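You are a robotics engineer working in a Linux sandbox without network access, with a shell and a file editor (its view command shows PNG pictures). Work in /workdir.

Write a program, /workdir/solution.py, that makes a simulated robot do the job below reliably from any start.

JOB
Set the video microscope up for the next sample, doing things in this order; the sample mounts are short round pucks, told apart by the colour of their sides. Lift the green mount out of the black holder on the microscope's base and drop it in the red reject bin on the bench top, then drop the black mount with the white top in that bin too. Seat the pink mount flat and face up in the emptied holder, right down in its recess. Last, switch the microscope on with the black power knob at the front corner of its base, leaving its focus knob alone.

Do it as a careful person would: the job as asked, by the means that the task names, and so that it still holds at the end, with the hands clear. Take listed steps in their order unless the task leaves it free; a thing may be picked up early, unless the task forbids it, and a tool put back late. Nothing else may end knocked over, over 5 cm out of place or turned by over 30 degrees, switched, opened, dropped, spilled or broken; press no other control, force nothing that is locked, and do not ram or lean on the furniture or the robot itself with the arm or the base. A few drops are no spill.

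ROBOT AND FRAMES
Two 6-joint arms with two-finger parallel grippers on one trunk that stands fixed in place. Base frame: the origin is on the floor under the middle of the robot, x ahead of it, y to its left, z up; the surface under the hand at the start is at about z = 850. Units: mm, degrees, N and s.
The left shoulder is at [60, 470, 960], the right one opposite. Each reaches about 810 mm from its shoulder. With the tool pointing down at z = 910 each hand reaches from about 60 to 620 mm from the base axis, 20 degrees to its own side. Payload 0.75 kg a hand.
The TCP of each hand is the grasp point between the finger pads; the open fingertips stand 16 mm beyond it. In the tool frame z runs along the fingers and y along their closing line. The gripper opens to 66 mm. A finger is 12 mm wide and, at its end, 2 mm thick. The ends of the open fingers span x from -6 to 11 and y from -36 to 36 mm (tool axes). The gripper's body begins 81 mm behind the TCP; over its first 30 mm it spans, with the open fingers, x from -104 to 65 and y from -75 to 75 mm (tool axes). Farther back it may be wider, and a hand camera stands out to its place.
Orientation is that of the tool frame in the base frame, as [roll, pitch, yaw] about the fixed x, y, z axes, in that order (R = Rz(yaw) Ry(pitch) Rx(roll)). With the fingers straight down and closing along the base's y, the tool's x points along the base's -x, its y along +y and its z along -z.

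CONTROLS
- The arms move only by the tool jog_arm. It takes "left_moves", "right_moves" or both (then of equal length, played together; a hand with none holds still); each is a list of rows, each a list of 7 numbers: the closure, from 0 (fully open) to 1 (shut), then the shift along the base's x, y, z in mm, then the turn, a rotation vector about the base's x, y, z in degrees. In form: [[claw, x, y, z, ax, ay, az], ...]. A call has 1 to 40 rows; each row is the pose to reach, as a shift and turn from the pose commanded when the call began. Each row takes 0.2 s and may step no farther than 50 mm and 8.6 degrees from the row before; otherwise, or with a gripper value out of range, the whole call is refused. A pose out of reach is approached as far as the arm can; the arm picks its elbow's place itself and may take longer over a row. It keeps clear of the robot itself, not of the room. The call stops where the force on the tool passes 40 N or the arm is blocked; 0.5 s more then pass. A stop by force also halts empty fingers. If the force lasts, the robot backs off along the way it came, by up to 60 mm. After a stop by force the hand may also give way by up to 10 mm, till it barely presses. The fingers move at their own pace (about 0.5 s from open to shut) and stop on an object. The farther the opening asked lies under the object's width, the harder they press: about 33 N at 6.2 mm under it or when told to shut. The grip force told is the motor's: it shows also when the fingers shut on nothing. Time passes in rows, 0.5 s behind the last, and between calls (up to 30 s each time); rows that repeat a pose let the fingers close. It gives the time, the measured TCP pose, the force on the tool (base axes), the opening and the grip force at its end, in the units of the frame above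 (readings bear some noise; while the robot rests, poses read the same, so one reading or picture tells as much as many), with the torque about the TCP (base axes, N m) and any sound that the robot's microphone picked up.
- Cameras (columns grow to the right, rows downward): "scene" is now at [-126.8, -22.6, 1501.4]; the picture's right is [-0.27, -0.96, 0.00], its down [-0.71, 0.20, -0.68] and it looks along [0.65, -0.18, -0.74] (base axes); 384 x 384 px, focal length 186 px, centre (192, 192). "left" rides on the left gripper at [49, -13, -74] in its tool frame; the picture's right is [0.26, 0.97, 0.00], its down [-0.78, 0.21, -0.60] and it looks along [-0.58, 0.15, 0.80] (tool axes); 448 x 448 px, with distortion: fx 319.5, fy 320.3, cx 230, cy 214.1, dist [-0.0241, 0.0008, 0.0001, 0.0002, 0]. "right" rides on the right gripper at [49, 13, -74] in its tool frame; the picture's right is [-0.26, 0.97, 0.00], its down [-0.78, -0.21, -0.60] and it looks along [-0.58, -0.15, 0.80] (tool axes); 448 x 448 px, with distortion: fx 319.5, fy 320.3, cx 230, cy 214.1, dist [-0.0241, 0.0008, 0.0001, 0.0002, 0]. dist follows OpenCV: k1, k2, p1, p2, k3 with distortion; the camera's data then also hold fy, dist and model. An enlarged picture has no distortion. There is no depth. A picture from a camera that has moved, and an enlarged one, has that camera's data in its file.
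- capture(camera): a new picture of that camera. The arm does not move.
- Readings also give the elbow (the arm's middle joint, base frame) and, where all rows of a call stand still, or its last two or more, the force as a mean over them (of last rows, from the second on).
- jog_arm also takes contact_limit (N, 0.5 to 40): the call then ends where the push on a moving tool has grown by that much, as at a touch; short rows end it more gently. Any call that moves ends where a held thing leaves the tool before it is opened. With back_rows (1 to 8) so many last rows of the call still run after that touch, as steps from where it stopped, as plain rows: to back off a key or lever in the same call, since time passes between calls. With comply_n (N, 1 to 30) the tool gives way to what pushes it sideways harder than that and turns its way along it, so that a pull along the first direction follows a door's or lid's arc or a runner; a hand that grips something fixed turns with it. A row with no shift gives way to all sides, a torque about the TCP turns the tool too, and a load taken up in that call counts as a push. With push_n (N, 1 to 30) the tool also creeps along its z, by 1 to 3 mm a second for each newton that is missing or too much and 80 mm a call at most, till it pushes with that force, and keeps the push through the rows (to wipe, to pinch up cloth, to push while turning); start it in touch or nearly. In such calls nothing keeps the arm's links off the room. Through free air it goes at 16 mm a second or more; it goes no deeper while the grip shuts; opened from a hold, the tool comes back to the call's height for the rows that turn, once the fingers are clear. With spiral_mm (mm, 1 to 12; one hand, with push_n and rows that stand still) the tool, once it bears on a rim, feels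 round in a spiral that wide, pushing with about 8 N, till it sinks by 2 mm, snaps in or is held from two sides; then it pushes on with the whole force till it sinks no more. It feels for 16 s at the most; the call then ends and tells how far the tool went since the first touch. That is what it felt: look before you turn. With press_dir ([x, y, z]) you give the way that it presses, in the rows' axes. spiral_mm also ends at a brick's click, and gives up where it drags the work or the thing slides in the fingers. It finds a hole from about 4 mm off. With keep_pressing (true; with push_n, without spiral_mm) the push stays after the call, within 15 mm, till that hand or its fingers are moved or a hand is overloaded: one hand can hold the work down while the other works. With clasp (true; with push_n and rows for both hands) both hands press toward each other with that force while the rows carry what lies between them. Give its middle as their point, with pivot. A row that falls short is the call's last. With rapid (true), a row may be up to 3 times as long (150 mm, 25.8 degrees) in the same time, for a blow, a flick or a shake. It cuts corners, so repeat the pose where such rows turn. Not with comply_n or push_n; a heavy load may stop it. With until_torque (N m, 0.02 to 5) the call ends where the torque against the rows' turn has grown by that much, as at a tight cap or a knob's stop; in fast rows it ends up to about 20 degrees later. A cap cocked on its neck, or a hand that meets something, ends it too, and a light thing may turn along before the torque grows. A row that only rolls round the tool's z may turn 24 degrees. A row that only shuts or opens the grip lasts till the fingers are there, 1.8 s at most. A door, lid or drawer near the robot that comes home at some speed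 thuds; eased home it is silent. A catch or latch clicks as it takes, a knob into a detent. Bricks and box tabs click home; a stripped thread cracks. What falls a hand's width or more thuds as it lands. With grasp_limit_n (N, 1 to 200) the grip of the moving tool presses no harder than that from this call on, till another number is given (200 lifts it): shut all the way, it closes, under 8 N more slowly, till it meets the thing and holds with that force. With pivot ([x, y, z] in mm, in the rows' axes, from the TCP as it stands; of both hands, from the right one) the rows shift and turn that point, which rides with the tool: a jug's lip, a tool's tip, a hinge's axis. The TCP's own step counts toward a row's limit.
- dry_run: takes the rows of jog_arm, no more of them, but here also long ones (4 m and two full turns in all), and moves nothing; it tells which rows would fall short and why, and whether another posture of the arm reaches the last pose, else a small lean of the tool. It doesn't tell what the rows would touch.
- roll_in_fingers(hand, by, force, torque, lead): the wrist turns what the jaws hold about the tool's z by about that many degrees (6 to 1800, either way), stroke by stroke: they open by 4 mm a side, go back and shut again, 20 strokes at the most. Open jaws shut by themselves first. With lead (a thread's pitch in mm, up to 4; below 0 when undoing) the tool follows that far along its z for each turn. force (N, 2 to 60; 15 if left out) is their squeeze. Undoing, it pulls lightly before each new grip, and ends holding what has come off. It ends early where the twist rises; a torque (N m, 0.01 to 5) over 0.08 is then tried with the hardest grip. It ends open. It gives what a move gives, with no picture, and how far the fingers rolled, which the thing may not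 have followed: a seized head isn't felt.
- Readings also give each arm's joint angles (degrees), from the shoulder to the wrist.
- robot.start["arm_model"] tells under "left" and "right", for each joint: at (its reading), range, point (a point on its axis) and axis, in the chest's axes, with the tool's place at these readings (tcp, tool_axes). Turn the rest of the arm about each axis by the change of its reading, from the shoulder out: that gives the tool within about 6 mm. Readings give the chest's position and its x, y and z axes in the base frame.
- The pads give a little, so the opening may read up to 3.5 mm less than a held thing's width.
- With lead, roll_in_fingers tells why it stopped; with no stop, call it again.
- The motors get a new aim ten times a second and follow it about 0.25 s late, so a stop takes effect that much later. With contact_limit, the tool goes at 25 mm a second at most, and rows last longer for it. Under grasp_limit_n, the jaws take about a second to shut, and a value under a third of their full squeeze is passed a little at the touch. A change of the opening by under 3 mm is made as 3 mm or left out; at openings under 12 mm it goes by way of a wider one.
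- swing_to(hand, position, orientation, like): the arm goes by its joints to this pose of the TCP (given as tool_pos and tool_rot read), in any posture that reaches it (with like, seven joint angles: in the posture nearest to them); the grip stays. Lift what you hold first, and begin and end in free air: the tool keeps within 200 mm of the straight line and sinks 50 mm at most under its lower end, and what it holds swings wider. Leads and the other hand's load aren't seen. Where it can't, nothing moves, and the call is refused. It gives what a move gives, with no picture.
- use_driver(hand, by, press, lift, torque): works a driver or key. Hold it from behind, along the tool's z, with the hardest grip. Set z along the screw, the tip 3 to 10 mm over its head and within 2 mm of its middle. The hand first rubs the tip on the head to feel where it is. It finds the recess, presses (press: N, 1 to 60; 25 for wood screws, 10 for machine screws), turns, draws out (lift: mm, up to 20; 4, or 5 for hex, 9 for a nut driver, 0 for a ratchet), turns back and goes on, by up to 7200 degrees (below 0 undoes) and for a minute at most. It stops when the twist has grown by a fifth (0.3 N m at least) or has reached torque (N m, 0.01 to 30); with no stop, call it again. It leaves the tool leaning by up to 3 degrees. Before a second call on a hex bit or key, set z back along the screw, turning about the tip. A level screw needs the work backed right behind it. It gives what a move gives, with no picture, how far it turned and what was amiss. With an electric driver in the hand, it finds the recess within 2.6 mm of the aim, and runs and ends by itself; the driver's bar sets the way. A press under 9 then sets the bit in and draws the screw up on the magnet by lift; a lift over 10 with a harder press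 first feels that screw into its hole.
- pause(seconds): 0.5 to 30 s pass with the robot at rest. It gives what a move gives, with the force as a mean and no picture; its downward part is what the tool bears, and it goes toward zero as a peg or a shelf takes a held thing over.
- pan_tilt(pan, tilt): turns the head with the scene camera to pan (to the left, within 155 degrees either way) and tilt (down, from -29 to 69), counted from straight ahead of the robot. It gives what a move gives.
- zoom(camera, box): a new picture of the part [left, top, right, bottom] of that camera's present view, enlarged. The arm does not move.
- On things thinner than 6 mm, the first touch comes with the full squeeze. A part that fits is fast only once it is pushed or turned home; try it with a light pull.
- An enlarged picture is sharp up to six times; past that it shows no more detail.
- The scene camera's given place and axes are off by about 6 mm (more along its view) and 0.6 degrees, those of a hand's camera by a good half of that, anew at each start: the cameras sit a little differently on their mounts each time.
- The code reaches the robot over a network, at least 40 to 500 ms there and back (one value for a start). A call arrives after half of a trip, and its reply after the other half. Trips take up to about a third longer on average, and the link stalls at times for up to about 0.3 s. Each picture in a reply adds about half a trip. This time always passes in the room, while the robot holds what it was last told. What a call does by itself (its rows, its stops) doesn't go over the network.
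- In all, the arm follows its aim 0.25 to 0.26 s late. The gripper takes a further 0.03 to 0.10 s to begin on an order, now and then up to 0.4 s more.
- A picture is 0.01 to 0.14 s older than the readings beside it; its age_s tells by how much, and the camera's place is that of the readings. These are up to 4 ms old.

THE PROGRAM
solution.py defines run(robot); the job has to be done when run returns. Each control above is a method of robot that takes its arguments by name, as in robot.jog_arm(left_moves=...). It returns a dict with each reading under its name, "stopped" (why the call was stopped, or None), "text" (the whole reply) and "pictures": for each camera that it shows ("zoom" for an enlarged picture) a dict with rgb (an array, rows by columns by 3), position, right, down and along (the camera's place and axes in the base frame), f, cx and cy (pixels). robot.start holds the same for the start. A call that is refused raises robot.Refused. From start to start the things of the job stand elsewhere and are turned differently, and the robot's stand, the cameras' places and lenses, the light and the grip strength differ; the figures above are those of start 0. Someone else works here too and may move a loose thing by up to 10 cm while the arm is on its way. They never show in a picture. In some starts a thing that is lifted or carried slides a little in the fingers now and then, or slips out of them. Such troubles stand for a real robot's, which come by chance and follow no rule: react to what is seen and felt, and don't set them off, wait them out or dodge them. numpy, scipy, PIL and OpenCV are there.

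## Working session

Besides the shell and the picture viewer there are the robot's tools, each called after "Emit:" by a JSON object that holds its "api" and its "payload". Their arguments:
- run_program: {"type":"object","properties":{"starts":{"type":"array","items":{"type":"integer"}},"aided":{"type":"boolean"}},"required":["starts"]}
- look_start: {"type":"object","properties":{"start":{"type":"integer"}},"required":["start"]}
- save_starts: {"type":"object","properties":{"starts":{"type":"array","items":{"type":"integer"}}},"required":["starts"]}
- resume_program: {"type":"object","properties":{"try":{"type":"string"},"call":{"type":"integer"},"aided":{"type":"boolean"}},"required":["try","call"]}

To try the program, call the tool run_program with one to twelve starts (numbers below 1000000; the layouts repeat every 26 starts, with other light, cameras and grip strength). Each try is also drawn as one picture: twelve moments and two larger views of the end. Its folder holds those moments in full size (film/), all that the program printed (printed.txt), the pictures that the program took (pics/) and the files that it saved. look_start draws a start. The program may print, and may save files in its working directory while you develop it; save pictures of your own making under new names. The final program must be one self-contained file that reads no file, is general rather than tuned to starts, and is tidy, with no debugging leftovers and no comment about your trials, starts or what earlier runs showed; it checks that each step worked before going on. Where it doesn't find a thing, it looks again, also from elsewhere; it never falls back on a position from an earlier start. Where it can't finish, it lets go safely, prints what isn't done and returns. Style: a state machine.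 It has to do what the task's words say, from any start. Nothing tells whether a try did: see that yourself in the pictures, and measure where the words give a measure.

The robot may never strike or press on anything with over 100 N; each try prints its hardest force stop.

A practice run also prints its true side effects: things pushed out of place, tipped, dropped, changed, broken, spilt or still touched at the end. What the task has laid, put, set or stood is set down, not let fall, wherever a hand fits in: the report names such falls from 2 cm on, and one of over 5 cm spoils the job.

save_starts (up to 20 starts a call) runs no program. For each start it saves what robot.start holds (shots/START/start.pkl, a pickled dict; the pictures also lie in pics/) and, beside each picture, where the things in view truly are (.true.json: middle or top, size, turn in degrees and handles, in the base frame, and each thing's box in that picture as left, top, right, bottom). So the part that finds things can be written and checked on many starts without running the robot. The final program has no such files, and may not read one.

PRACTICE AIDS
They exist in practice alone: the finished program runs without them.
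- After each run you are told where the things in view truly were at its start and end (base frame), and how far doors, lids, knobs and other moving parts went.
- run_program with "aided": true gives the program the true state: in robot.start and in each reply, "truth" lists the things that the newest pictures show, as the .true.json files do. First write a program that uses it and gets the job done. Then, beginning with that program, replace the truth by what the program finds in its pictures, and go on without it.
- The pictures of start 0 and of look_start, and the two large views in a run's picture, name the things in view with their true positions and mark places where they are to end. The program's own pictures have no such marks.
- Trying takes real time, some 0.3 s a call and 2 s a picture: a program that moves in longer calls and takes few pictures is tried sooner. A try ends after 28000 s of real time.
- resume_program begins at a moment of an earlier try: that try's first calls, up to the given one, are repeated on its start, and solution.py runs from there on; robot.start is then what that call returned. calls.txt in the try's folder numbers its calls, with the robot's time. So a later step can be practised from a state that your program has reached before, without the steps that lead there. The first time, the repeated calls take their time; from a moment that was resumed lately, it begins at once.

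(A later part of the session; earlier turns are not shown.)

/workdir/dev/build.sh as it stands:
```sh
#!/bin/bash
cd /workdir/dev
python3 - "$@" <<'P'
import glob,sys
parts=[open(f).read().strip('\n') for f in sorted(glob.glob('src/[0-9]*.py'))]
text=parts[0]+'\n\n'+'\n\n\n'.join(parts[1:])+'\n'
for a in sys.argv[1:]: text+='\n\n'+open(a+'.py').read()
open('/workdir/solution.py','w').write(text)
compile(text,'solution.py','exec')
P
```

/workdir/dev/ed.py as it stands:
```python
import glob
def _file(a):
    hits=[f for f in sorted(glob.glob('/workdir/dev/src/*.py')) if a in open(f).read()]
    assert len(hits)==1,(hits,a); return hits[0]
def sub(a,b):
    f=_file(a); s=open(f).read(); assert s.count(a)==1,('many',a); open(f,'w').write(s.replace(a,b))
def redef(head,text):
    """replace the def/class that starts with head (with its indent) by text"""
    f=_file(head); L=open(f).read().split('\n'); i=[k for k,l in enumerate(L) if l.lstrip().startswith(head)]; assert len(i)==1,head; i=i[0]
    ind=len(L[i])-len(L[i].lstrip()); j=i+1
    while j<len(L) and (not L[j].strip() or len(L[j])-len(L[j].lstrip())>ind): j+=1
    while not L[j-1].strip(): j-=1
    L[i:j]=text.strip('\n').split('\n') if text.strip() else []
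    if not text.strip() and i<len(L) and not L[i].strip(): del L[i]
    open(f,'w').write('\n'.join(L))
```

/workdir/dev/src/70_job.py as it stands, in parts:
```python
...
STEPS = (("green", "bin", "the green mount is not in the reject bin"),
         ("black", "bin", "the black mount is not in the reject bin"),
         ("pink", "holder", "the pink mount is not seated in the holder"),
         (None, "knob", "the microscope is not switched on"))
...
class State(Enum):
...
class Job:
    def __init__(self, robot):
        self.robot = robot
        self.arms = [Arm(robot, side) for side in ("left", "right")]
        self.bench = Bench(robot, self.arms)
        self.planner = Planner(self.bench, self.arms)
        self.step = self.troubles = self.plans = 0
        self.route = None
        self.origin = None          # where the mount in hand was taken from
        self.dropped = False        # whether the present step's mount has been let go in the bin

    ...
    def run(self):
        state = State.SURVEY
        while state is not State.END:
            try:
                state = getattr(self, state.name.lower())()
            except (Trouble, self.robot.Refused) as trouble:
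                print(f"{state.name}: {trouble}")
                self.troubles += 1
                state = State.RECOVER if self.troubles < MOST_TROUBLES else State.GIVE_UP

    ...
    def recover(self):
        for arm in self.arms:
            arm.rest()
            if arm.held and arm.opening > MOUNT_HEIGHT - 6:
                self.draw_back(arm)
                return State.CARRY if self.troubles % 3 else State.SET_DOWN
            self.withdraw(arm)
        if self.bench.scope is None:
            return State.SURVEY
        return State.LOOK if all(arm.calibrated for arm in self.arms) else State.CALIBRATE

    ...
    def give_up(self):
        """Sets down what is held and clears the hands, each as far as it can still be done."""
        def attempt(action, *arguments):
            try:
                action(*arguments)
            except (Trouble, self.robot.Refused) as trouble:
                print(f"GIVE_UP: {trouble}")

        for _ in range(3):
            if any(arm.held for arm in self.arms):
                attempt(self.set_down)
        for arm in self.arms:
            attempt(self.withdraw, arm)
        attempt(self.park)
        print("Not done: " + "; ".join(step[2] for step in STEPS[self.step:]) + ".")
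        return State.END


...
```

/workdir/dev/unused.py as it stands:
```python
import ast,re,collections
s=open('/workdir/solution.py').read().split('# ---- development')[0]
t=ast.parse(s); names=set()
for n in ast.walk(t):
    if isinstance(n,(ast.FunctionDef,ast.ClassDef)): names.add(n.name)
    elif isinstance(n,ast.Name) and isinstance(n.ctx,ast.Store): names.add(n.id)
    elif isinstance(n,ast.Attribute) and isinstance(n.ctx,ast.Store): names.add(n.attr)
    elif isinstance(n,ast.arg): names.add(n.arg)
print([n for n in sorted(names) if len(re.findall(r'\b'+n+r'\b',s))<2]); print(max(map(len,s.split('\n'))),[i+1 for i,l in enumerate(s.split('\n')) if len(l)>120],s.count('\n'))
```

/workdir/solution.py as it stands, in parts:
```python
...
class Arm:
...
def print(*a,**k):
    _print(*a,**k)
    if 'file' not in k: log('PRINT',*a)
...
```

View /workdir/dev/m.png

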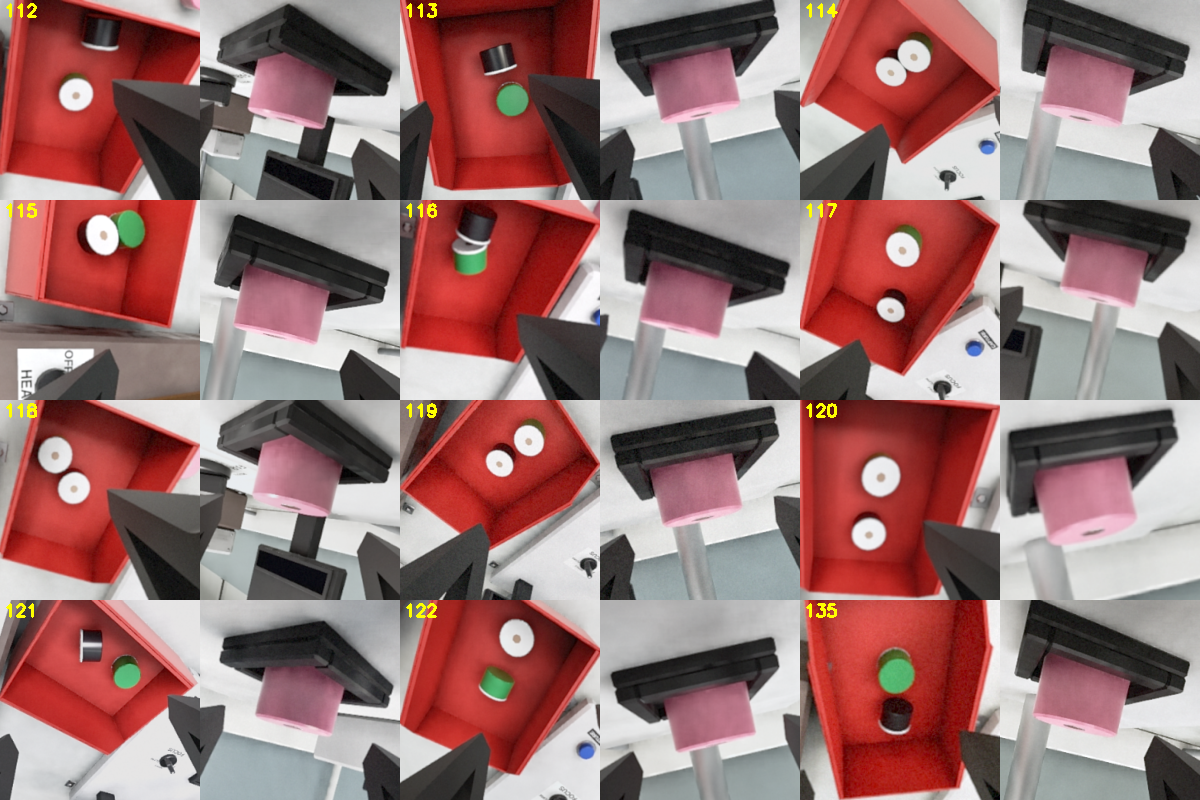

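```bash
cd /workdir/dev; mv exp1.py old_exp1.txt; python3 - <<'P'
from ed import *
sub("""        self.robot = robot
        self.arms = [Arm(robot, side) for side in ("left", "right")]
""","""        self.mishaps = (Trouble, robot.Refused, np.linalg.LinAlgError, cv2.error)
        self.arms = [Arm(robot, side) for side in ("left", "right")]
""")
sub("""            except (Trouble, self.robot.Refused) as trouble:
                print(f"{state.name}: {trouble}")""","""            except self.mishaps as trouble:
                print(f"{state.name}: {trouble}")""")
sub("""            except (Trouble, self.robot.Refused) as trouble:
                print(f"GIVE_UP""","""            except self.mishaps as trouble:
                print(f"GIVE_UP""")
sub("""        if self.bench.scope is None:
            return State.SURVEY
""","""        if self.step == len(STEPS):
            return State.FINISH
        if self.bench.scope is None:
            return State.SURVEY
""")
sub("""        print("Not done: " + "; ".join(step[2] for step in STEPS[self.step:]) + ".")
""","""        undone = [step[2] for step in STEPS[self.step:]] or ["the hands are not parked"]
        print(f"Not done: {'; '.join(undone)}.")
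""")
P
grep -n "self.robot" src/70_job.py; ./build.sh; python3 unused.py; cd /workdir; python3 -m pyflakes solution.py 2>&1 | head; grep -n -i "truth\|open(\|pickle\|debug\|start [0-9]\|trial\|import " solution.py; grep -n "#" solution.py | grep -v "# ----" | cut -c1-150; md5sum solution.py; cp solution.py dev/final_a.py.txt
```

```text
['calibrate', 'carry', 'check_bin', 'give_up', 'pick', 'plan', 'recover', 'survey', 'switch_on']
120 [] 1992
python3.13: No module named pyflakes
9:from collections import namedtuple
10:from copy import copy
11:from enum import Enum, auto
12:from functools import partial
13:from itertools import product
15:import cv2
16:import numpy as np
17:from scipy.spatial import ConvexHull
18:from scipy.spatial.transform import Rotation
887:    def is_open(self, point):
1083:            if place is None or not self.is_open(place):
1092:            if not (self.is_open(mount.place) and view.shows(mount.place, 12 * view.scale(mount.place))):
21:# Poses: 4 x 4 matrices, in mm; angles are in degrees
167:# Shapes of the things of the job and of the hand
172:TWO_TONED = ("green", "black")      # these mounts have a white face
174:# The microscope's frame has its origin on the bench under the holder, x toward its back.
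301:# Seeing: colour tests, and fitting the outlines of solids to a picture
342:        self.riders = []        # bodies that move with the camera, posed in its frame
343:        self.anchored = False   # whether its pose has been fitted to the microscope
344:        self.held_score = 0.0   # how well it shows the mount in the fingers
598:# One arm: kinematics, what its pictures tell of its true pose, and moves against its friction
606:# A joint trails its command: by SAG at the middle of a dead band that is SLACK wide each way.
611:# The readings' errors: joint offsets, a shift of the whole arm, and a rest that fades as it moves.
633:        self.lead = np.zeros(6)     # where each joint's command lies in its dead band
641:        self.held = None            # the Mount in the fingers, posed in the tool frame
643:    # Kinematics
700:    # Readings and pictures
766:    # Moves
850:# The bench: where its things are, as the cameras show them
854:TILES = ((-170, 130), (-190, -130), (-130, -390))      # from the holder; they cover the work area
856:AS_EXPECTED = 0.08          # in doubt, a mount is taken to lie as it did before, or else to stand face up
869:        self.mounts = {}                # those that are known to stand free, by colour
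870:        self.pile = []                  # where mounts lie in the bin, in its frame
872:        self.scene_fix = np.eye(4)      # how the scene camera truly sits
910:    # The scene camera
976:    # Finding things in any picture
1033:        if mount.colour == "black":     # much else is black, so its outline has to match as well
1110:    # The hand cameras
1203:# Planning: tool poses that the arms reach well, and ways to them that touch nothing
1206:GRIP_POINT = np.array([2.5, 0.0, 6.0])      # where a mount's axis lies between the pads (tool frame)
1207:WIDE, HOLDING = 58.0, 37.0                  # openings of the fingers
1208:HOVER, LIFT = 90.0, 14.0                    # how far from a grip the hand waits, and first lifts
1209:SLANT = 60                                  # the tool's tilt with which the hand fits under the lens
1210:TIPPING = (-40, -30, 50, SLANT)             # tilts of grips from which a mount can be given a quarter turn
1211:UNDER_LENS = 110.0                          # how far from the holder the lens is still in the way
1212:MOST_STRETCH, FULL_STRETCH = 582.0, 600.0   # from shoulder to wrist: as a rule, and in need
1214:OVER_BIN = BIN_HEIGHT + 55                  # how high the middle of a mount is carried over the bin
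1216:EASY_SOLIDS = ("base", "holder")            # like the bench top, these may be passed more closely
1274:    # Room and reach
1348:    # Choices
1479:    # Routes: which arm takes a mount how, and whether it has to be set down on the way
1541:    # Ways
1583:        if arm.held:        # it stays over the bench where it can
1592:# The job
1599:MOST_TROUBLES, MOST_PLANS = 8, 16       # for one step
1600:DIRECT_COST = 17.0                      # above this, setting a mount down on the way is weighed too
1629:        self.origin = None          # where the mount in hand was taken from
1630:        self.dropped = False        # whether the present step's mount has been let go in the bin
1656:    # Moves that several states share
1711:            elif lowered:       # it has come to rest on the holder's rim
1737:    # States
1764:            if pink is None or bench.in_holder(pink.place):     # the lens may hide the holder
1945:        arm.follow(path, 14.0)      # the knob's stop may end the turn
9adb36797fc8780d90c439a3738c0b03  solution.py
```

Emit:
{"api": "run_program", "payload": {"starts": [1200,1203,1205,1207,1209,1211,1213,1215,1217,1219,1221,1223]}}

```text
start 1200: the program ran to its end; ended at 286 s after 155 calls; force stops 0; side effects: none; picture: runs/026_start1200/film.png
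truly, at the start (base frame, mm): rough mount middle [590.0, -20.0, 904.0], turned 0.0 degrees; micrograph bench reject bin top [516.0, -346.0, 853.0], turned -108.0 degrees; rough mount middle [296.0, -115.0, 863.0], turned 104.0 degrees; polished mount middle [315.0, -188.0, 863.0], turned 119.0 degrees; video microscope stage top [590.0, -20.0, 891.0], turned -90.0 degrees; video microscope power switch middle [490.0, 50.0, 896.0], turned to 0.0 degrees (shut 0.0, open 90.0); polished mount middle [380.0, 150.0, 863.0], turned 0.0 degrees; video microscope capture button middle [490.0, -190.0, 892.0], slid to -0.0 (shut 0.0, open 5.0); polisher speed dial middle [455.0, 305.0, 951.0], turned to 0.0 degrees (shut 0.0, open 120.0); reject bin middle [507.0, -343.0, 900.0], turned -108.0 degrees; video microscope focus dial middle [590.0, -140.0, 896.0], turned to 0.0 degrees (shut 0.0, open 120.0); housing dryer heat dial middle [470.0, -515.0, 951.0], turned to 0.0 degrees (shut 0.0, open 120.0)
truly, at the end (base frame, mm): rough mount middle [499.0, -342.0, 872.0], turned -97.0 degrees; micrograph bench reject bin top [516.0, -346.0, 853.0], turned -108.0 degrees; rough mount middle [534.0, -337.0, 866.0], turned 149.0 degrees; polished mount middle [588.0, -20.0, 904.0], turned 171.0 degrees; video microscope stage top [590.0, -20.0, 891.0], turned -90.0 degrees; video microscope power switch middle [490.0, 50.0, 896.0], turned to 88.1 degrees (shut 0.0, open 90.0); housing dryer heat dial middle [470.0, -515.0, 951.0], turned to 0.0 degrees (shut 0.0, open 120.0); housing dryer lid middle [590.0, -650.0, 991.0], turned to -0.0 degrees (shut 0.0, open 85.0); polisher speed dial middle [455.0, 305.0, 951.0], turned to 0.0 degrees (shut 0.0, open 120.0); polisher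 wheel middle [620.0, 430.0, 949.0], turned to 0.0 degrees (shut 0.0, open 360.0); reject bin middle [507.0, -343.0, 900.0], turned -108.0 degrees
truly, parts that move: video microscope power switch turns from 0 (shut) to 90 (open) degrees: 0 at the start, 0 to 90 on the way, 88.1 at the end; video microscope capture button slides from 0 (shut) to 5 (open) mm: -0 at the start, -0 to -0 on the way, -0 at the end; polisher speed dial turns from 0 (shut) to 120 (open) degrees: 0 at the start, 0 to 0 on the way, 0 at the end; video microscope focus dial turns from 0 (shut) to 120 (open) degrees: 0 at the start, 0 to 0 on the way, 0 at the end; housing dryer heat dial turns from 0 (shut) to 120 (open) degrees: 0 at the start, 0 to 0 on the way, 0 at the end; polisher wheel turns from 0 (shut) to 360 (open) degrees: 0 at the start, 0 to 0 on the way, 0 at the end; housing dryer lid turns from 0 (shut) to 85 (open) degrees: -0 at the start, -0 to -0 on the way, -0 at the end; micrograph bench left drawer slides from 0 (shut) to 340 (open) mm: 0 at the start, 0 to 0 on the way, 0 at the end
The job is done.

start 1203: the program ran to its end; ended at 295 s after 163 calls; force stops 0; side effects: none; picture: runs/026_start1203/film.png
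truly, at the start (base frame, mm): rough mount middle [640.0, -20.0, 904.0], turned 0.0 degrees; micrograph bench reject bin top [638.0, -379.0, 853.0], turned -90.0 degrees; rough mount middle [388.0, -154.0, 863.0], turned -32.0 degrees; polished mount middle [451.0, -212.0, 863.0], turned 154.0 degrees; video microscope stage top [640.0, -20.0, 891.0], turned -90.0 degrees; video microscope power switch middle [540.0, 50.0, 896.0], turned to 0.0 degrees (shut 0.0, open 90.0); polished mount middle [430.0, 150.0, 863.0], turned 0.0 degrees; video microscope capture button middle [540.0, -190.0, 892.0], slid to -0.0 (shut 0.0, open 5.0); polisher speed dial middle [505.0, 305.0, 951.0], turned to 0.0 degrees (shut 0.0, open 120.0); video microscope focus dial middle [640.0, -140.0, 896.0], turned to 0.0 degrees (shut 0.0, open 120.0); housing dryer heat dial middle [520.0, -515.0, 951.0], turned to 0.0 degrees (shut 0.0, open 120.0)
truly, at the end (base frame, mm): rough mount middle [591.0, -375.0, 866.0], turned -19.0 degrees; micrograph bench reject bin top [640.0, -379.0, 853.0], turned -90.0 degrees; rough mount middle [713.0, -384.0, 866.0], turned -66.0 degrees; polished mount middle [637.0, -19.0, 904.0], turned -135.0 degrees; video microscope stage top [640.0, -20.0, 891.0], turned -90.0 degrees; video microscope power switch middle [540.0, 50.0, 896.0], turned to 90.0 degrees (shut 0.0, open 90.0); housing dryer heat dial middle [520.0, -515.0, 951.0], turned to 0.0 degrees (shut 0.0, open 120.0); housing dryer lid middle [640.0, -650.0, 991.0], turned to -0.0 degrees (shut 0.0, open 85.0); polisher speed dial middle [505.0, 305.0, 951.0], turned to 0.0 degrees (shut 0.0, open 120.0)
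truly, parts that move: video microscope power switch turns from 0 (shut) to 90 (open) degrees: 0 at the start, 0 to 90 on the way, 90 at the end; video microscope capture button slides from 0 (shut) to 5 (open) mm: -0 at the start, -0 to -0 on the way, -0 at the end; polisher speed dial turns from 0 (shut) to 120 (open) degrees: 0 at the start, 0 to 0 on the way, 0 at the end; video microscope focus dial turns from 0 (shut) to 120 (open) degrees: 0 at the start, 0 to 0 on the way, 0 at the end; housing dryer heat dial turns from 0 (shut) to 120 (open) degrees: 0 at the start, 0 to 0 on the way, 0 at the end; housing dryer lid turns from 0 (shut) to 85 (open) degrees: -0 at the start, -0 to -0 on the way, -0 at the end; micrograph bench left drawer slides from 0 (shut) to 340 (open) mm: 0 at the start, 0 to 0 on the way, 0 at the end; polisher wheel turns from 0 (shut) to 360 (open) degrees: 0 at the start, 0 to 0 on the way, 0 at the end
The job is done.

start 1205: the program ran to its end; ended at 327 s after 173 calls; force stops 0; side effects: none; picture: runs/026_start1205/film.png
truly, at the start (base frame, mm): rough mount middle [590.0, -20.0, 904.0], turned 0.0 degrees; micrograph bench reject bin top [387.0, -349.0, 853.0], turned 100.0 degrees; rough mount middle [351.0, -93.0, 863.0], turned -33.0 degrees; polished mount middle [377.0, -187.0, 863.0], turned 146.0 degrees; video microscope stage top [590.0, -20.0, 891.0], turned -90.0 degrees; video microscope power switch middle [490.0, 50.0, 896.0], turned to 0.0 degrees (shut 0.0, open 90.0); polished mount middle [380.0, 150.0, 863.0], turned 0.0 degrees; video microscope capture button middle [490.0, -190.0, 892.0], slid to -0.0 (shut 0.0, open 5.0); reject bin middle [397.0, -347.0, 900.0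], turned 100.0 degrees; polisher speed dial middle [455.0, 305.0, 951.0], turned to 0.0 degrees (shut 0.0, open 120.0); video microscope focus dial middle [590.0, -140.0, 896.0], turned to 0.0 degrees (shut 0.0, open 120.0)
truly, at the end (base frame, mm): micrograph bench reject bin top [387.0, -349.0, 853.0], turned 100.0 degrees; rough mount middle [436.0, -352.0, 872.0], turned -9.0 degrees; polished mount middle [589.0, -20.0, 904.0], turned -155.0 degrees; video microscope stage top [590.0, -20.0, 891.0], turned -90.0 degrees; video microscope power switch middle [490.0, 50.0, 896.0], turned to 90.0 degrees (shut 0.0, open 90.0); housing dryer heat dial middle [470.0, -515.0, 951.0], turned to 0.0 degrees (shut 0.0, open 120.0); housing dryer lid middle [590.0, -650.0, 991.0], turned to -0.0 degrees (shut 0.0, open 85.0); reject bin middle [397.0, -347.0, 900.0], turned 100.0 degrees; polisher speed dial middle [455.0, 305.0, 951.0], turned to 0.0 degrees (shut 0.0, open 120.0); polisher wheel middle [620.0, 430.0, 949.0], turned to 0.0 degrees (shut 0.0, open 360.0)
truly, parts that move: video microscope power switch turns from 0 (shut) to 90 (open) degrees: 0 at the start, 0 to 90 on the way, 90 at the end; video microscope capture button slides from 0 (shut) to 5 (open) mm: -0 at the start, -0 to -0 on the way, -0 at the end; polisher speed dial turns from 0 (shut) to 120 (open) degrees: 0 at the start, 0 to 0 on the way, 0 at the end; video microscope focus dial turns from 0 (shut) to 120 (open) degrees: 0 at the start, 0 to 0 on the way, 0 at the end; polisher wheel turns from 0 (shut) to 360 (open) degrees: 0 at the start, 0 to 0 on the way, 0 at the end; housing dryer lid turns from 0 (shut) to 85 (open) degrees: -0 at the start, -0 to -0 on the way, -0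 at the end; housing dryer heat dial turns from 0 (shut) to 120 (open) degrees: 0 at the start, 0 to 0 on the way, 0 at the end; micrograph bench left drawer slides from 0 (shut) to 340 (open) mm: 0 at the start, 0 to 0 on the way, 0 at the end
The job is done.

start 1207: the program ran to its end; ended at 471 s after 252 calls; force stops 0; side effects: none; picture: runs/026_start1207/film.png
truly, at the start (base frame, mm): rough mount middle [740.0, 230.0, 904.0], turned 0.0 degrees; rough mount middle [522.0, 179.0, 863.0], turned -83.0 degrees; polished mount middle [477.0, -68.0, 863.0], turned -111.0 degrees; video microscope stage top [740.0, 230.0, 891.0], turned -90.0 degrees; video microscope power switch middle [640.0, 300.0, 896.0], turned to 0.0 degrees (shut 0.0, open 90.0); polished mount middle [530.0, 400.0, 863.0], turned 0.0 degrees; housing dryer heat dial middle [620.0, -265.0, 951.0], turned to 0.0 degrees (shut 0.0, open 120.0)
truly, at the end (base frame, mm): polished mount middle [740.0, 229.0, 904.0], turned -80.0 degrees; video microscope stage top [740.0, 230.0, 891.0], turned -90.0 degrees; video microscope power switch middle [640.0, 300.0, 896.0], turned to 90.0 degrees (shut 0.0, open 90.0); polisher speed dial middle [605.0, 555.0, 951.0], turned to 0.0 degrees (shut 0.0, open 120.0); polished mount middle [530.0, 400.0, 863.0], turned 0.0 degrees
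truly, parts that move: video microscope power switch turns from 0 (shut) to 90 (open) degrees: 0 at the start, 0 to 90 on the way, 90 at the end; housing dryer heat dial turns from 0 (shut) to 120 (open) degrees: 0 at the start, 0 to 0 on the way, 0 at the end; polisher speed dial turns from 0 (shut) to 120 (open) degrees: 0 at the start, 0 to 0 on the way, 0 at the end; video microscope capture button slides from 0 (shut) to 5 (open) mm: -0 at the start, -0 to -0 on the way, -0 at the end; video microscope focus dial turns from 0 (shut) to 120 (open) degrees: 0 at the start, 0 to 0 on the way, 0 at the end; micrograph bench left drawer slides from 0 (shut) to 340 (open) mm: 0 at the start, 0 to 0 on the way, 0 at the end; housing dryer lid turns from 0 (shut) to 85 (open) degrees: -0 at the start, -0 to -0 on the way, -0 at the end; polisher wheel turns from 0 (shut) to 360 (open) degrees: 0 at the start, 0 to 0 on the way, 0 at the end
SWITCH_ON: the power knob stands at another angle than was thought
SWITCH_ON: the power knob stands at another angle than was thought
The job is done.

start 1209: the program ran to its end; ended at 295 s after 177 calls; force stops 0; side effects: none; picture: runs/026_start1209/film.png
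truly, at the start (base frame, mm): rough mount middle [590.0, 30.0, 904.0], turned 0.0 degrees; rough mount middle [338.0, -97.0, 863.0], turned -159.0 degrees; polished mount middle [324.0, -171.0, 863.0], turned -180.0 degrees; video microscope stage top [590.0, 30.0, 891.0], turned -90.0 degrees; video microscope power switch middle [490.0, 100.0, 896.0], turned to 0.0 degrees (shut 0.0, open 90.0); video microscope capture button middle [490.0, -140.0, 892.0], slid to -0.0 (shut 0.0, open 5.0); polisher speed dial middle [455.0, 355.0, 951.0], turned to 0.0 degrees (shut 0.0, open 120.0); reject bin middle [498.0, -297.0, 900.0], turned -69.0 degrees; video microscope focus dial middle [590.0, -90.0, 896.0], turned to 0.0 degrees (shut 0.0, open 120.0); polisher wheel middle [620.0, 480.0, 949.0], turned to 0.0 degrees (shut 0.0, open 360.0); housing dryer heat dial middle [470.0, -465.0, 951.0], turned to 0.0 degrees (shut 0.0, open 120.0); polished mount middle [380.0, 200.0, 863.0], turned 0.0 degrees
truly, at the end (base frame, mm): rough mount middle [483.0, -302.0, 866.0], turned 8.0 degrees; rough mount middle [535.0, -280.0, 866.0], turned 162.0 degrees; polished mount middle [589.0, 31.0, 904.0], turned -149.0 degrees; video microscope stage top [590.0, 30.0, 891.0], turned -90.0 degrees; video microscope power switch middle [490.0, 100.0, 896.0], turned to 90.0 degrees (shut 0.0, open 90.0); housing dryer heat dial middle [470.0, -465.0, 951.0], turned to 0.0 degrees (shut 0.0, open 120.0); polisher speed dial middle [455.0, 355.0, 951.0], turned to 0.0 degrees (shut 0.0, open 120.0); housing dryer lid middle [590.0, -600.0, 991.0], turned to -0.0 degrees (shut 0.0, open 85.0); polisher wheel middle [620.0, 480.0, 949.0], turned to 0.0 degrees (shut 0.0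, open 360.0)
truly, parts that move: video microscope power switch turns from 0 (shut) to 90 (open) degrees: 0 at the start, 0 to 90 on the way, 90 at the end; video microscope capture button slides from 0 (shut) to 5 (open) mm: -0 at the start, -0 to -0 on the way, -0 at the end; polisher speed dial turns from 0 (shut) to 120 (open) degrees: 0 at the start, 0 to 0 on the way, 0 at the end; video microscope focus dial turns from 0 (shut) to 120 (open) degrees: 0 at the start, 0 to 0 on the way, 0 at the end; polisher wheel turns from 0 (shut) to 360 (open) degrees: 0 at the start, 0 to 0 on the way, 0 at the end; housing dryer heat dial turns from 0 (shut) to 120 (open) degrees: 0 at the start, 0 to 0 on the way, 0 at the end; housing dryer lid turns from 0 (shut) to 85 (open) degrees: -0 at the start, -0 to -0 on the way, -0 at the end; micrograph bench left drawer slides from 0 (shut) to 340 (open) mm: 0 at the start, 0 to 0 on the way, 0 at the end
PICK: the black mount is no longer there
The job is done.

start 1211: the program ran to its end; ended at 253 s after 159 calls; force stops 0; side effects: none; picture: runs/026_start1211/film.png
truly, at the start (base frame, mm): rough mount middle [640.0, -20.0, 904.0], turned 0.0 degrees; micrograph bench reject bin top [589.0, -376.0, 853.0], turned -100.0 degrees; rough mount middle [365.0, -53.0, 863.0], turned -131.0 degrees; polished mount middle [352.0, -195.0, 863.0], turned 153.0 degrees; video microscope stage top [640.0, -20.0, 891.0], turned -90.0 degrees; video microscope power switch middle [540.0, 50.0, 896.0], turned to 0.0 degrees (shut 0.0, open 90.0); polished mount middle [430.0, 150.0, 863.0], turned 0.0 degrees; video microscope capture button middle [540.0, -190.0, 892.0], slid to -0.0 (shut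 0.0, open 5.0); polisher speed dial middle [505.0, 305.0, 951.0], turned to 0.0 degrees (shut 0.0, open 120.0); video microscope focus dial middle [640.0, -140.0, 896.0], turned to 0.0 degrees (shut 0.0, open 120.0); reject bin middle [579.0, -374.0, 900.0], turned -100.0 degrees; housing dryer heat dial middle [520.0, -515.0, 951.0], turned to 0.0 degrees (shut 0.0, open 120.0)
truly, at the end (base frame, mm): rough mount middle [577.0, -374.0, 866.0], turned -28.0 degrees; micrograph bench reject bin top [589.0, -376.0, 853.0], turned -100.0 degrees; rough mount middle [517.0, -366.0, 872.0], turned 83.0 degrees; polished mount middle [639.0, -20.0, 904.0], turned -146.0 degrees; video microscope stage top [640.0, -20.0, 891.0], turned -90.0 degrees; video microscope power switch middle [540.0, 50.0, 896.0], turned to 89.6 degrees (shut 0.0, open 90.0); housing dryer heat dial middle [520.0, -515.0, 951.0], turned to 0.0 degrees (shut 0.0, open 120.0); housing dryer lid middle [640.0, -650.0, 991.0], turned to -0.0 degrees (shut 0.0, open 85.0); polisher speed dial middle [505.0, 305.0, 951.0], turned to 0.0 degrees (shut 0.0, open 120.0)
truly, parts that move: video microscope power switch turns from 0 (shut) to 90 (open) degrees: 0 at the start, 0 to 90 on the way, 89.6 at the end; video microscope capture button slides from 0 (shut) to 5 (open) mm: -0 at the start, -0 to -0 on the way, -0 at the end; polisher speed dial turns from 0 (shut) to 120 (open) degrees: 0 at the start, 0 to 0 on the way, 0 at the end; video microscope focus dial turns from 0 (shut) to 120 (open) degrees: 0 at the start, 0 to 0 on the way, 0 at the end; housing dryer heat dial turns from 0 (shut) to 120 (open) degrees: 0 at the start, 0 to 0 on the way, 0 at the end; housing dryer lid turns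 from 0 (shut) to 85 (open) degrees: -0 at the start, -0 to -0 on the way, -0 at the end; micrograph bench left drawer slides from 0 (shut) to 340 (open) mm: 0 at the start, 0 to 0 on the way, 0 at the end; polisher wheel turns from 0 (shut) to 360 (open) degrees: 0 at the start, 0 to 0 on the way, 0 at the end
The job is done.

start 1213: the program ran to its end; ended at 264 s after 157 calls; force stops 0; side effects: none; picture: runs/026_start1213/film.png
truly, at the start (base frame, mm): rough mount middle [590.0, 280.0, 904.0], turned 0.0 degrees; rough mount middle [370.0, 151.0, 863.0], turned 141.0 degrees; polished mount middle [315.0, -70.0, 863.0], turned -175.0 degrees; video microscope stage top [590.0, 280.0, 891.0], turned -90.0 degrees; video microscope power switch middle [490.0, 350.0, 896.0], turned to 0.0 degrees (shut 0.0, open 90.0); polished mount middle [380.0, 450.0, 863.0], turned 0.0 degrees; polisher speed dial middle [455.0, 605.0, 951.0], turned to 0.0 degrees (shut 0.0, open 120.0); housing dryer lid middle [590.0, -350.0, 991.0], turned to -0.0 degrees (shut 0.0, open 85.0); housing dryer heat dial middle [470.0, -215.0, 951.0], turned to 0.0 degrees (shut 0.0, open 120.0); video microscope focus dial middle [590.0, 160.0, 896.0], turned to 0.0 degrees (shut 0.0, open 120.0)
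truly, at the end (base frame, mm): polished mount middle [590.0, 278.0, 904.0], turned -131.0 degrees; video microscope stage top [590.0, 280.0, 891.0], turned -90.0 degrees; video microscope power switch middle [490.0, 350.0, 896.0], turned to 90.0 degrees (shut 0.0, open 90.0); polisher speed dial middle [455.0, 605.0, 951.0], turned to 0.0 degrees (shut 0.0, open 120.0); polished mount middle [380.0, 450.0, 863.0], turned 0.0 degrees; housing dryer lid middle [590.0, -350.0, 991.0], turned to -0.0 degrees (shut 0.0, open 85.0); polisher wheel middle [620.0, 730.0, 949.0], turned to 0.0 degrees (shut 0.0, open 360.0); housing dryer heat dial middle [470.0, -215.0, 951.0], turned to 0.0 degrees (shut 0.0, open 120.0)
truly, parts that move: video microscope power switch turns from 0 (shut) to 90 (open) degrees: 0 at the start, 0 to 90 on the way, 90 at the end; polisher speed dial turns from 0 (shut) to 120 (open) degrees: 0 at the start, 0 to 0 on the way, 0 at the end; housing dryer lid turns from 0 (shut) to 85 (open) degrees: -0 at the start, -0 to -0 on the way, -0 at the end; housing dryer heat dial turns from 0 (shut) to 120 (open) degrees: 0 at the start, 0 to 0 on the way, 0 at the end; video microscope focus dial turns from 0 (shut) to 120 (open) degrees: 0 at the start, 0 to 0 on the way, 0 at the end; polisher wheel turns from 0 (shut) to 360 (open) degrees: 0 at the start, 0 to 0 on the way, 0 at the end; video microscope capture button slides from 0 (shut) to 5 (open) mm: -0 at the start, -0 to -0 on the way, -0 at the end; micrograph bench left drawer slides from 0 (shut) to 340 (open) mm: 0 at the start, 0 to 0 on the way, 0 at the end
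The job is done.

start 1215: the program ran to its end; ended at 420 s after 220 calls; force stops 0; side effects: none; picture: runs/026_start1215/film.png
truly, at the start (base frame, mm): rough mount middle [690.0, 180.0, 904.0], turned 0.0 degrees; micrograph bench reject bin top [570.0, -180.0, 853.0], turned 90.0 degrees; rough mount middle [424.0, -4.0, 863.0], turned -49.0 degrees; polished mount middle [551.0, -64.0, 863.0], turned 96.0 degrees; video microscope stage top [690.0, 180.0, 891.0], turned -90.0 degrees; video microscope power switch middle [590.0, 250.0, 896.0], turned to 0.0 degrees (shut 0.0, open 90.0); polished mount middle [480.0, 350.0, 863.0], turned 0.0 degrees; reject bin middle [580.0, -180.0, 900.0], turned 90.0 degrees; video microscope capture button middle [590.0, 10.0, 892.0], slid to -0.0 (shut 0.0, open 5.0); housing dryer heat dial middle [570.0, -315.0, 951.0], turned to 0.0 degrees (shut 0.0, open 120.0); polisher speed dial middle [555.0, 505.0, 951.0], turned to 0.0 degrees (shut 0.0, open 120.0)
truly, at the end (base frame, mm): rough mount middle [596.0, -176.0, 866.0], turned -161.0 degrees; polished mount middle [688.0, 180.0, 904.0], turned 129.0 degrees; video microscope stage top [690.0, 180.0, 891.0], turned -90.0 degrees; video microscope power switch middle [590.0, 250.0, 896.0], turned to 90.0 degrees (shut 0.0, open 90.0); polisher speed dial middle [555.0, 505.0, 951.0], turned to 0.0 degrees (shut 0.0, open 120.0); polished mount middle [480.0, 350.0, 863.0], turned 0.0 degrees
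truly, parts that move: video microscope power switch turns from 0 (shut) to 90 (open) degrees: 0 at the start, 0 to 90 on the way, 90 at the end; video microscope capture button slides from 0 (shut) to 5 (open) mm: -0 at the start, -0 to -0 on the way, -0 at the end; housing dryer heat dial turns from 0 (shut) to 120 (open) degrees: 0 at the start, 0 to 0 on the way, 0 at the end; polisher speed dial turns from 0 (shut) to 120 (open) degrees: 0 at the start, 0 to 0 on the way, 0 at the end; video microscope focus dial turns from 0 (shut) to 120 (open) degrees: 0 at the start, 0 to 0 on the way, 0 at the end; micrograph bench left drawer slides from 0 (shut) to 340 (open) mm: 0 at the start, 0 to 0 on the way, 0 at the end; polisher wheel turns from 0 (shut) to 360 (open) degrees: 0 at the start, 0 to 0 on the way, 0 at the end; housing dryer lid turns from 0 (shut) to 85 (open) degrees: -0 at the start, -0 to -0 on the way, -0 at the end
The job is done.

start 1217: the program ran to its end; ended at 332 s after 191 calls; force stops 0; side effects: none; picture: runs/026_start1217/film.png
truly, at the start (base frame, mm): rough mount middle [640.0, 130.0, 904.0], turned 0.0 degrees; micrograph bench reject bin top [520.0, -230.0, 853.0], turned 90.0 degrees; rough mount middle [440.0, 108.0, 863.0], turned 77.0 degrees; polished mount middle [446.0, -79.0, 863.0], turned 102.0 degrees; video microscope stage top [640.0, 130.0, 891.0], turned -90.0 degrees; video microscope capture button middle [540.0, -40.0, 892.0], slid to -0.0 (shut 0.0, open 5.0); reject bin middle [530.0, -230.0, 900.0], turned 90.0 degrees; polisher speed dial middle [505.0, 455.0, 951.0], turned to 0.0 degrees (shut 0.0, open 120.0); housing dryer heat dial middle [520.0, -365.0, 951.0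], turned to 0.0 degrees (shut 0.0, open 120.0)
truly, at the end (base frame, mm): polished mount middle [639.0, 130.0, 904.0], turned 125.0 degrees; video microscope stage top [640.0, 130.0, 891.0], turned -90.0 degrees; video microscope power switch middle [540.0, 200.0, 896.0], turned to 90.0 degrees (shut 0.0, open 90.0); polisher speed dial middle [505.0, 455.0, 951.0], turned to 0.0 degrees (shut 0.0, open 120.0); housing dryer heat dial middle [520.0, -365.0, 951.0], turned to 0.0 degrees (shut 0.0, open 120.0); housing dryer lid middle [640.0, -500.0, 991.0], turned to -0.0 degrees (shut 0.0, open 85.0); polished mount middle [430.0, 300.0, 863.0], turned 0.0 degrees; polisher wheel middle [670.0, 580.0, 949.0], turned to 0.0 degrees (shut 0.0, open 360.0)
truly, parts that move: video microscope capture button slides from 0 (shut) to 5 (open) mm: -0 at the start, -0 to -0 on the way, -0 at the end; polisher speed dial turns from 0 (shut) to 120 (open) degrees: 0 at the start, 0 to 0 on the way, 0 at the end; housing dryer heat dial turns from 0 (shut) to 120 (open) degrees: 0 at the start, 0 to 0 on the way, 0 at the end; polisher wheel turns from 0 (shut) to 360 (open) degrees: 0 at the start, 0 to 0 on the way, 0 at the end; housing dryer lid turns from 0 (shut) to 85 (open) degrees: -0 at the start, -0 to -0 on the way, -0 at the end; video microscope power switch turns from 0 (shut) to 90 (open) degrees: 0 at the start, 0 to 90 on the way, 90 at the end; video microscope focus dial turns from 0 (shut) to 120 (open) degrees: 0 at the start, 0 to 0 on the way, 0 at the end; micrograph bench left drawer slides from 0 (shut) to 340 (open) mm: 0 at the start, 0 to 0 on the way, 0 at the end
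The job is done.

start 1219: the program ran to its end; ended at 286 s after 171 calls; force stops 0; side effects: none; picture: runs/026_start1219/film.png
truly, at the start (base frame, mm): rough mount middle [590.0, 280.0, 904.0], turned 0.0 degrees; micrograph bench reject bin top [586.0, -55.0, 853.0], turned -74.0 degrees; rough mount middle [360.0, 105.0, 863.0], turned -123.0 degrees; polished mount middle [368.0, -45.0, 863.0], turned -106.0 degrees; video microscope stage top [590.0, 280.0, 891.0], turned -90.0 degrees; video microscope power switch middle [490.0, 350.0, 896.0], turned to 0.0 degrees (shut 0.0, open 90.0); polished mount middle [380.0, 450.0, 863.0], turned 0.0 degrees; housing dryer lid middle [590.0, -350.0, 991.0], turned to -0.0 degrees (shut 0.0, open 85.0); housing dryer heat dial middle [470.0, -215.0, 951.0], turned to 0.0 degrees (shut 0.0, open 120.0); video microscope focus dial middle [590.0, 160.0, 896.0], turned to 0.0 degrees (shut 0.0, open 120.0); polisher speed dial middle [455.0, 605.0, 951.0], turned to 0.0 degrees (shut 0.0, open 120.0)
truly, at the end (base frame, mm): rough mount middle [603.0, -95.0, 872.0], turned 150.0 degrees; micrograph bench reject bin top [585.0, -54.0, 853.0], turned -75.0 degrees; polished mount middle [591.0, 279.0, 904.0], turned -73.0 degrees; video microscope stage top [590.0, 280.0, 891.0], turned -90.0 degrees; video microscope power switch middle [490.0, 350.0, 896.0], turned to 90.0 degrees (shut 0.0, open 90.0); polisher speed dial middle [455.0, 605.0, 951.0], turned to 0.0 degrees (shut 0.0, open 120.0); polished mount middle [380.0, 450.0, 863.0], turned 0.0 degrees; housing dryer lid middle [590.0, -350.0, 991.0], turned to -0.0 degrees (shut 0.0, open 85.0); polisher wheel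 middle [620.0, 730.0, 949.0], turned to 0.0 degrees (shut 0.0, open 360.0)
truly, parts that move: video microscope power switch turns from 0 (shut) to 90 (open) degrees: 0 at the start, 0 to 90 on the way, 90 at the end; housing dryer lid turns from 0 (shut) to 85 (open) degrees: -0 at the start, -0 to -0 on the way, -0 at the end; housing dryer heat dial turns from 0 (shut) to 120 (open) degrees: 0 at the start, 0 to 0 on the way, 0 at the end; video microscope focus dial turns from 0 (shut) to 120 (open) degrees: 0 at the start, 0 to 0 on the way, 0 at the end; polisher speed dial turns from 0 (shut) to 120 (open) degrees: 0 at the start, 0 to 0 on the way, 0 at the end; polisher wheel turns from 0 (shut) to 360 (open) degrees: 0 at the start, 0 to 0 on the way, 0 at the end; video microscope capture button slides from 0 (shut) to 5 (open) mm: -0 at the start, -0 to -0 on the way, -0 at the end; micrograph bench left drawer slides from 0 (shut) to 340 (open) mm: 0 at the start, 0 to 0 on the way, 0 at the end
The job is done.

start 1221: the program ran to its end; ended at 310 s after 174 calls; force stops 0; side effects: none; picture: runs/026_start1221/film.png
truly, at the start (base frame, mm): rough mount middle [690.0, 280.0, 904.0], turned 0.0 degrees; rough mount middle [442.0, 201.0, 863.0], turned -85.0 degrees; polished mount middle [408.0, 24.0, 863.0], turned -132.0 degrees; video microscope stage top [690.0, 280.0, 891.0], turned -90.0 degrees; video microscope power switch middle [590.0, 350.0, 896.0], turned to 0.0 degrees (shut 0.0, open 90.0); polished mount middle [480.0, 450.0, 863.0], turned 0.0 degrees; housing dryer heat dial middle [570.0, -215.0, 951.0], turned to 0.0 degrees (shut 0.0, open 120.0); housing dryer lid middle [690.0, -350.0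, 991.0], turned to -0.0 degrees (shut 0.0, open 85.0)
truly, at the end (base frame, mm): rough mount middle [644.0, -105.0, 866.0], turned -21.0 degrees; polished mount middle [691.0, 280.0, 904.0], turned -6.0 degrees; video microscope stage top [690.0, 280.0, 891.0], turned -90.0 degrees; video microscope power switch middle [590.0, 350.0, 896.0], turned to 90.0 degrees (shut 0.0, open 90.0); polisher speed dial middle [555.0, 605.0, 951.0], turned to 0.0 degrees (shut 0.0, open 120.0); polished mount middle [480.0, 450.0, 863.0], turned 0.0 degrees
truly, parts that move: video microscope power switch turns from 0 (shut) to 90 (open) degrees: 0 at the start, 0 to 90 on the way, 90 at the end; housing dryer heat dial turns from 0 (shut) to 120 (open) degrees: 0 at the start, 0 to 0 on the way, 0 at the end; housing dryer lid turns from 0 (shut) to 85 (open) degrees: -0 at the start, -0 to -0 on the way, -0 at the end; polisher speed dial turns from 0 (shut) to 120 (open) degrees: 0 at the start, 0 to 0 on the way, 0 at the end; video microscope capture button slides from 0 (shut) to 5 (open) mm: -0 at the start, -0 to -0 on the way, -0 at the end; video microscope focus dial turns from 0 (shut) to 120 (open) degrees: 0 at the start, 0 to 0 on the way, 0 at the end; micrograph bench left drawer slides from 0 (shut) to 340 (open) mm: 0 at the start, 0 to 0 on the way, 0 at the end; polisher wheel turns from 0 (shut) to 360 (open) degrees: 0 at the start, 0 to 0 on the way, 0 at the end
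The job is done.

start 1223: the program ran to its end; ended at 291 s after 160 calls; force stops 0; side effects: none; picture: runs/026_start1223/film.png
truly, at the start (base frame, mm): rough mount middle [590.0, -20.0, 904.0], turned 0.0 degrees; micrograph bench reject bin top [518.0, -367.0, 853.0], turned 81.0 degrees; rough mount middle [359.0, -175.0, 863.0], turned -171.0 degrees; polished mount middle [372.0, -369.0, 863.0], turned 159.0 degrees; video microscope stage top [590.0, -20.0, 891.0], turned -90.0 degrees; video microscope power switch middle [490.0, 50.0, 896.0], turned to 0.0 degrees (shut 0.0, open 90.0); polisher speed dial middle [455.0, 305.0, 951.0], turned to 0.0 degrees (shut 0.0, open 120.0); video microscope capture button middle [490.0, -190.0, 892.0], slid to -0.0 (shut 0.0, open 5.0); polisher wheel middle [620.0, 430.0, 949.0], turned to 0.0 degrees (shut 0.0, open 360.0); reject bin middle [528.0, -369.0, 900.0], turned 81.0 degrees; video microscope focus dial middle [590.0, -140.0, 896.0], turned to 0.0 degrees (shut 0.0, open 120.0); housing dryer heat dial middle [470.0, -515.0, 951.0], turned to 0.0 degrees (shut 0.0, open 120.0); polished mount middle [380.0, 150.0, 863.0], turned 0.0 degrees
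truly, at the end (base frame, mm): rough mount middle [489.0, -366.0, 866.0], turned -78.0 degrees; micrograph bench reject bin top [518.0, -367.0, 853.0], turned 81.0 degrees; rough mount middle [569.0, -370.0, 866.0], turned 140.0 degrees; polished mount middle [588.0, -22.0, 904.0], turned -74.0 degrees; video microscope stage top [590.0, -20.0, 891.0], turned -90.0 degrees; video microscope power switch middle [490.0, 50.0, 896.0], turned to 90.0 degrees (shut 0.0, open 90.0); housing dryer heat dial middle [470.0, -515.0, 951.0], turned to 0.0 degrees (shut 0.0, open 120.0); housing dryer lid middle [590.0, -650.0, 991.0], turned to -0.0 degrees (shut 0.0, open 85.0); polisher speed dial middle [455.0, 305.0, 951.0], turned to 0.0 degrees (shut 0.0, open 120.0); reject bin middle [528.0, -369.0, 900.0], turned 81.0 degrees; polisher wheel middle [620.0, 430.0, 949.0], turned to 0.0 degrees (shut 0.0, open 360.0)
truly, parts that move: video microscope power switch turns from 0 (shut) to 90 (open) degrees: 0 at the start, 0 to 90 on the way, 90 at the end; polisher speed dial turns from 0 (shut) to 120 (open) degrees: 0 at the start, 0 to 0 on the way, 0 at the end; video microscope capture button slides from 0 (shut) to 5 (open) mm: -0 at the start, -0 to -0 on the way, -0 at the end; polisher wheel turns from 0 (shut) to 360 (open) degrees: 0 at the start, 0 to 0 on the way, 0 at the end; video microscope focus dial turns from 0 (shut) to 120 (open) degrees: 0 at the start, 0 to 0 on the way, 0 at the end; housing dryer heat dial turns from 0 (shut) to 120 (open) degrees: 0 at the start, 0 to 0 on the way, 0 at the end; housing dryer lid turns from 0 (shut) to 85 (open) degrees: -0 at the start, -0 to -0 on the way, -0 at the end; micrograph bench left drawer slides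 from 0 (shut) to 340 (open) mm: 0 at the start, 0 to 0 on the way, 0 at the end
The job is done.
```

```bash
cd /workdir; md5sum solution.py; ls runs | grep 026; ls runs/026_start1207; ls runs/026_start1207/pics | tail -30; cat runs/026_start1207/printed.txt
```

```text
9adb36797fc8780d90c439a3738c0b03  solution.py
026_start1200
026_start1203
026_start1205
026_start1207
026_start1209
026_start1211
026_start1213
026_start1215
026_start1217
026_start1219
026_start1221
026_start1223
calls.txt
film
film.png
pics
printed.txt
solution.py
227_left.json
227_left.png
232_left.json
232_left.png
237_left.json
237_left.png
241_left.json
241_left.png
244_left.json
244_left.png
248_left.json
248_left.png
251_zoom.json
251_zoom.png
256_left.json
256_left.png
262_zoom.json
262_zoom.png
268_left.json
268_left.png
276_zoom.json
276_zoom.png
280_left.json
280_left.png
283_left.json
283_left.png
292_left.json
292_left.png
294_zoom.json
294_zoom.png
SWITCH_ON: the power knob stands at another angle than was thought
SWITCH_ON: the power knob stands at another angle than was thought
The job is done.
```

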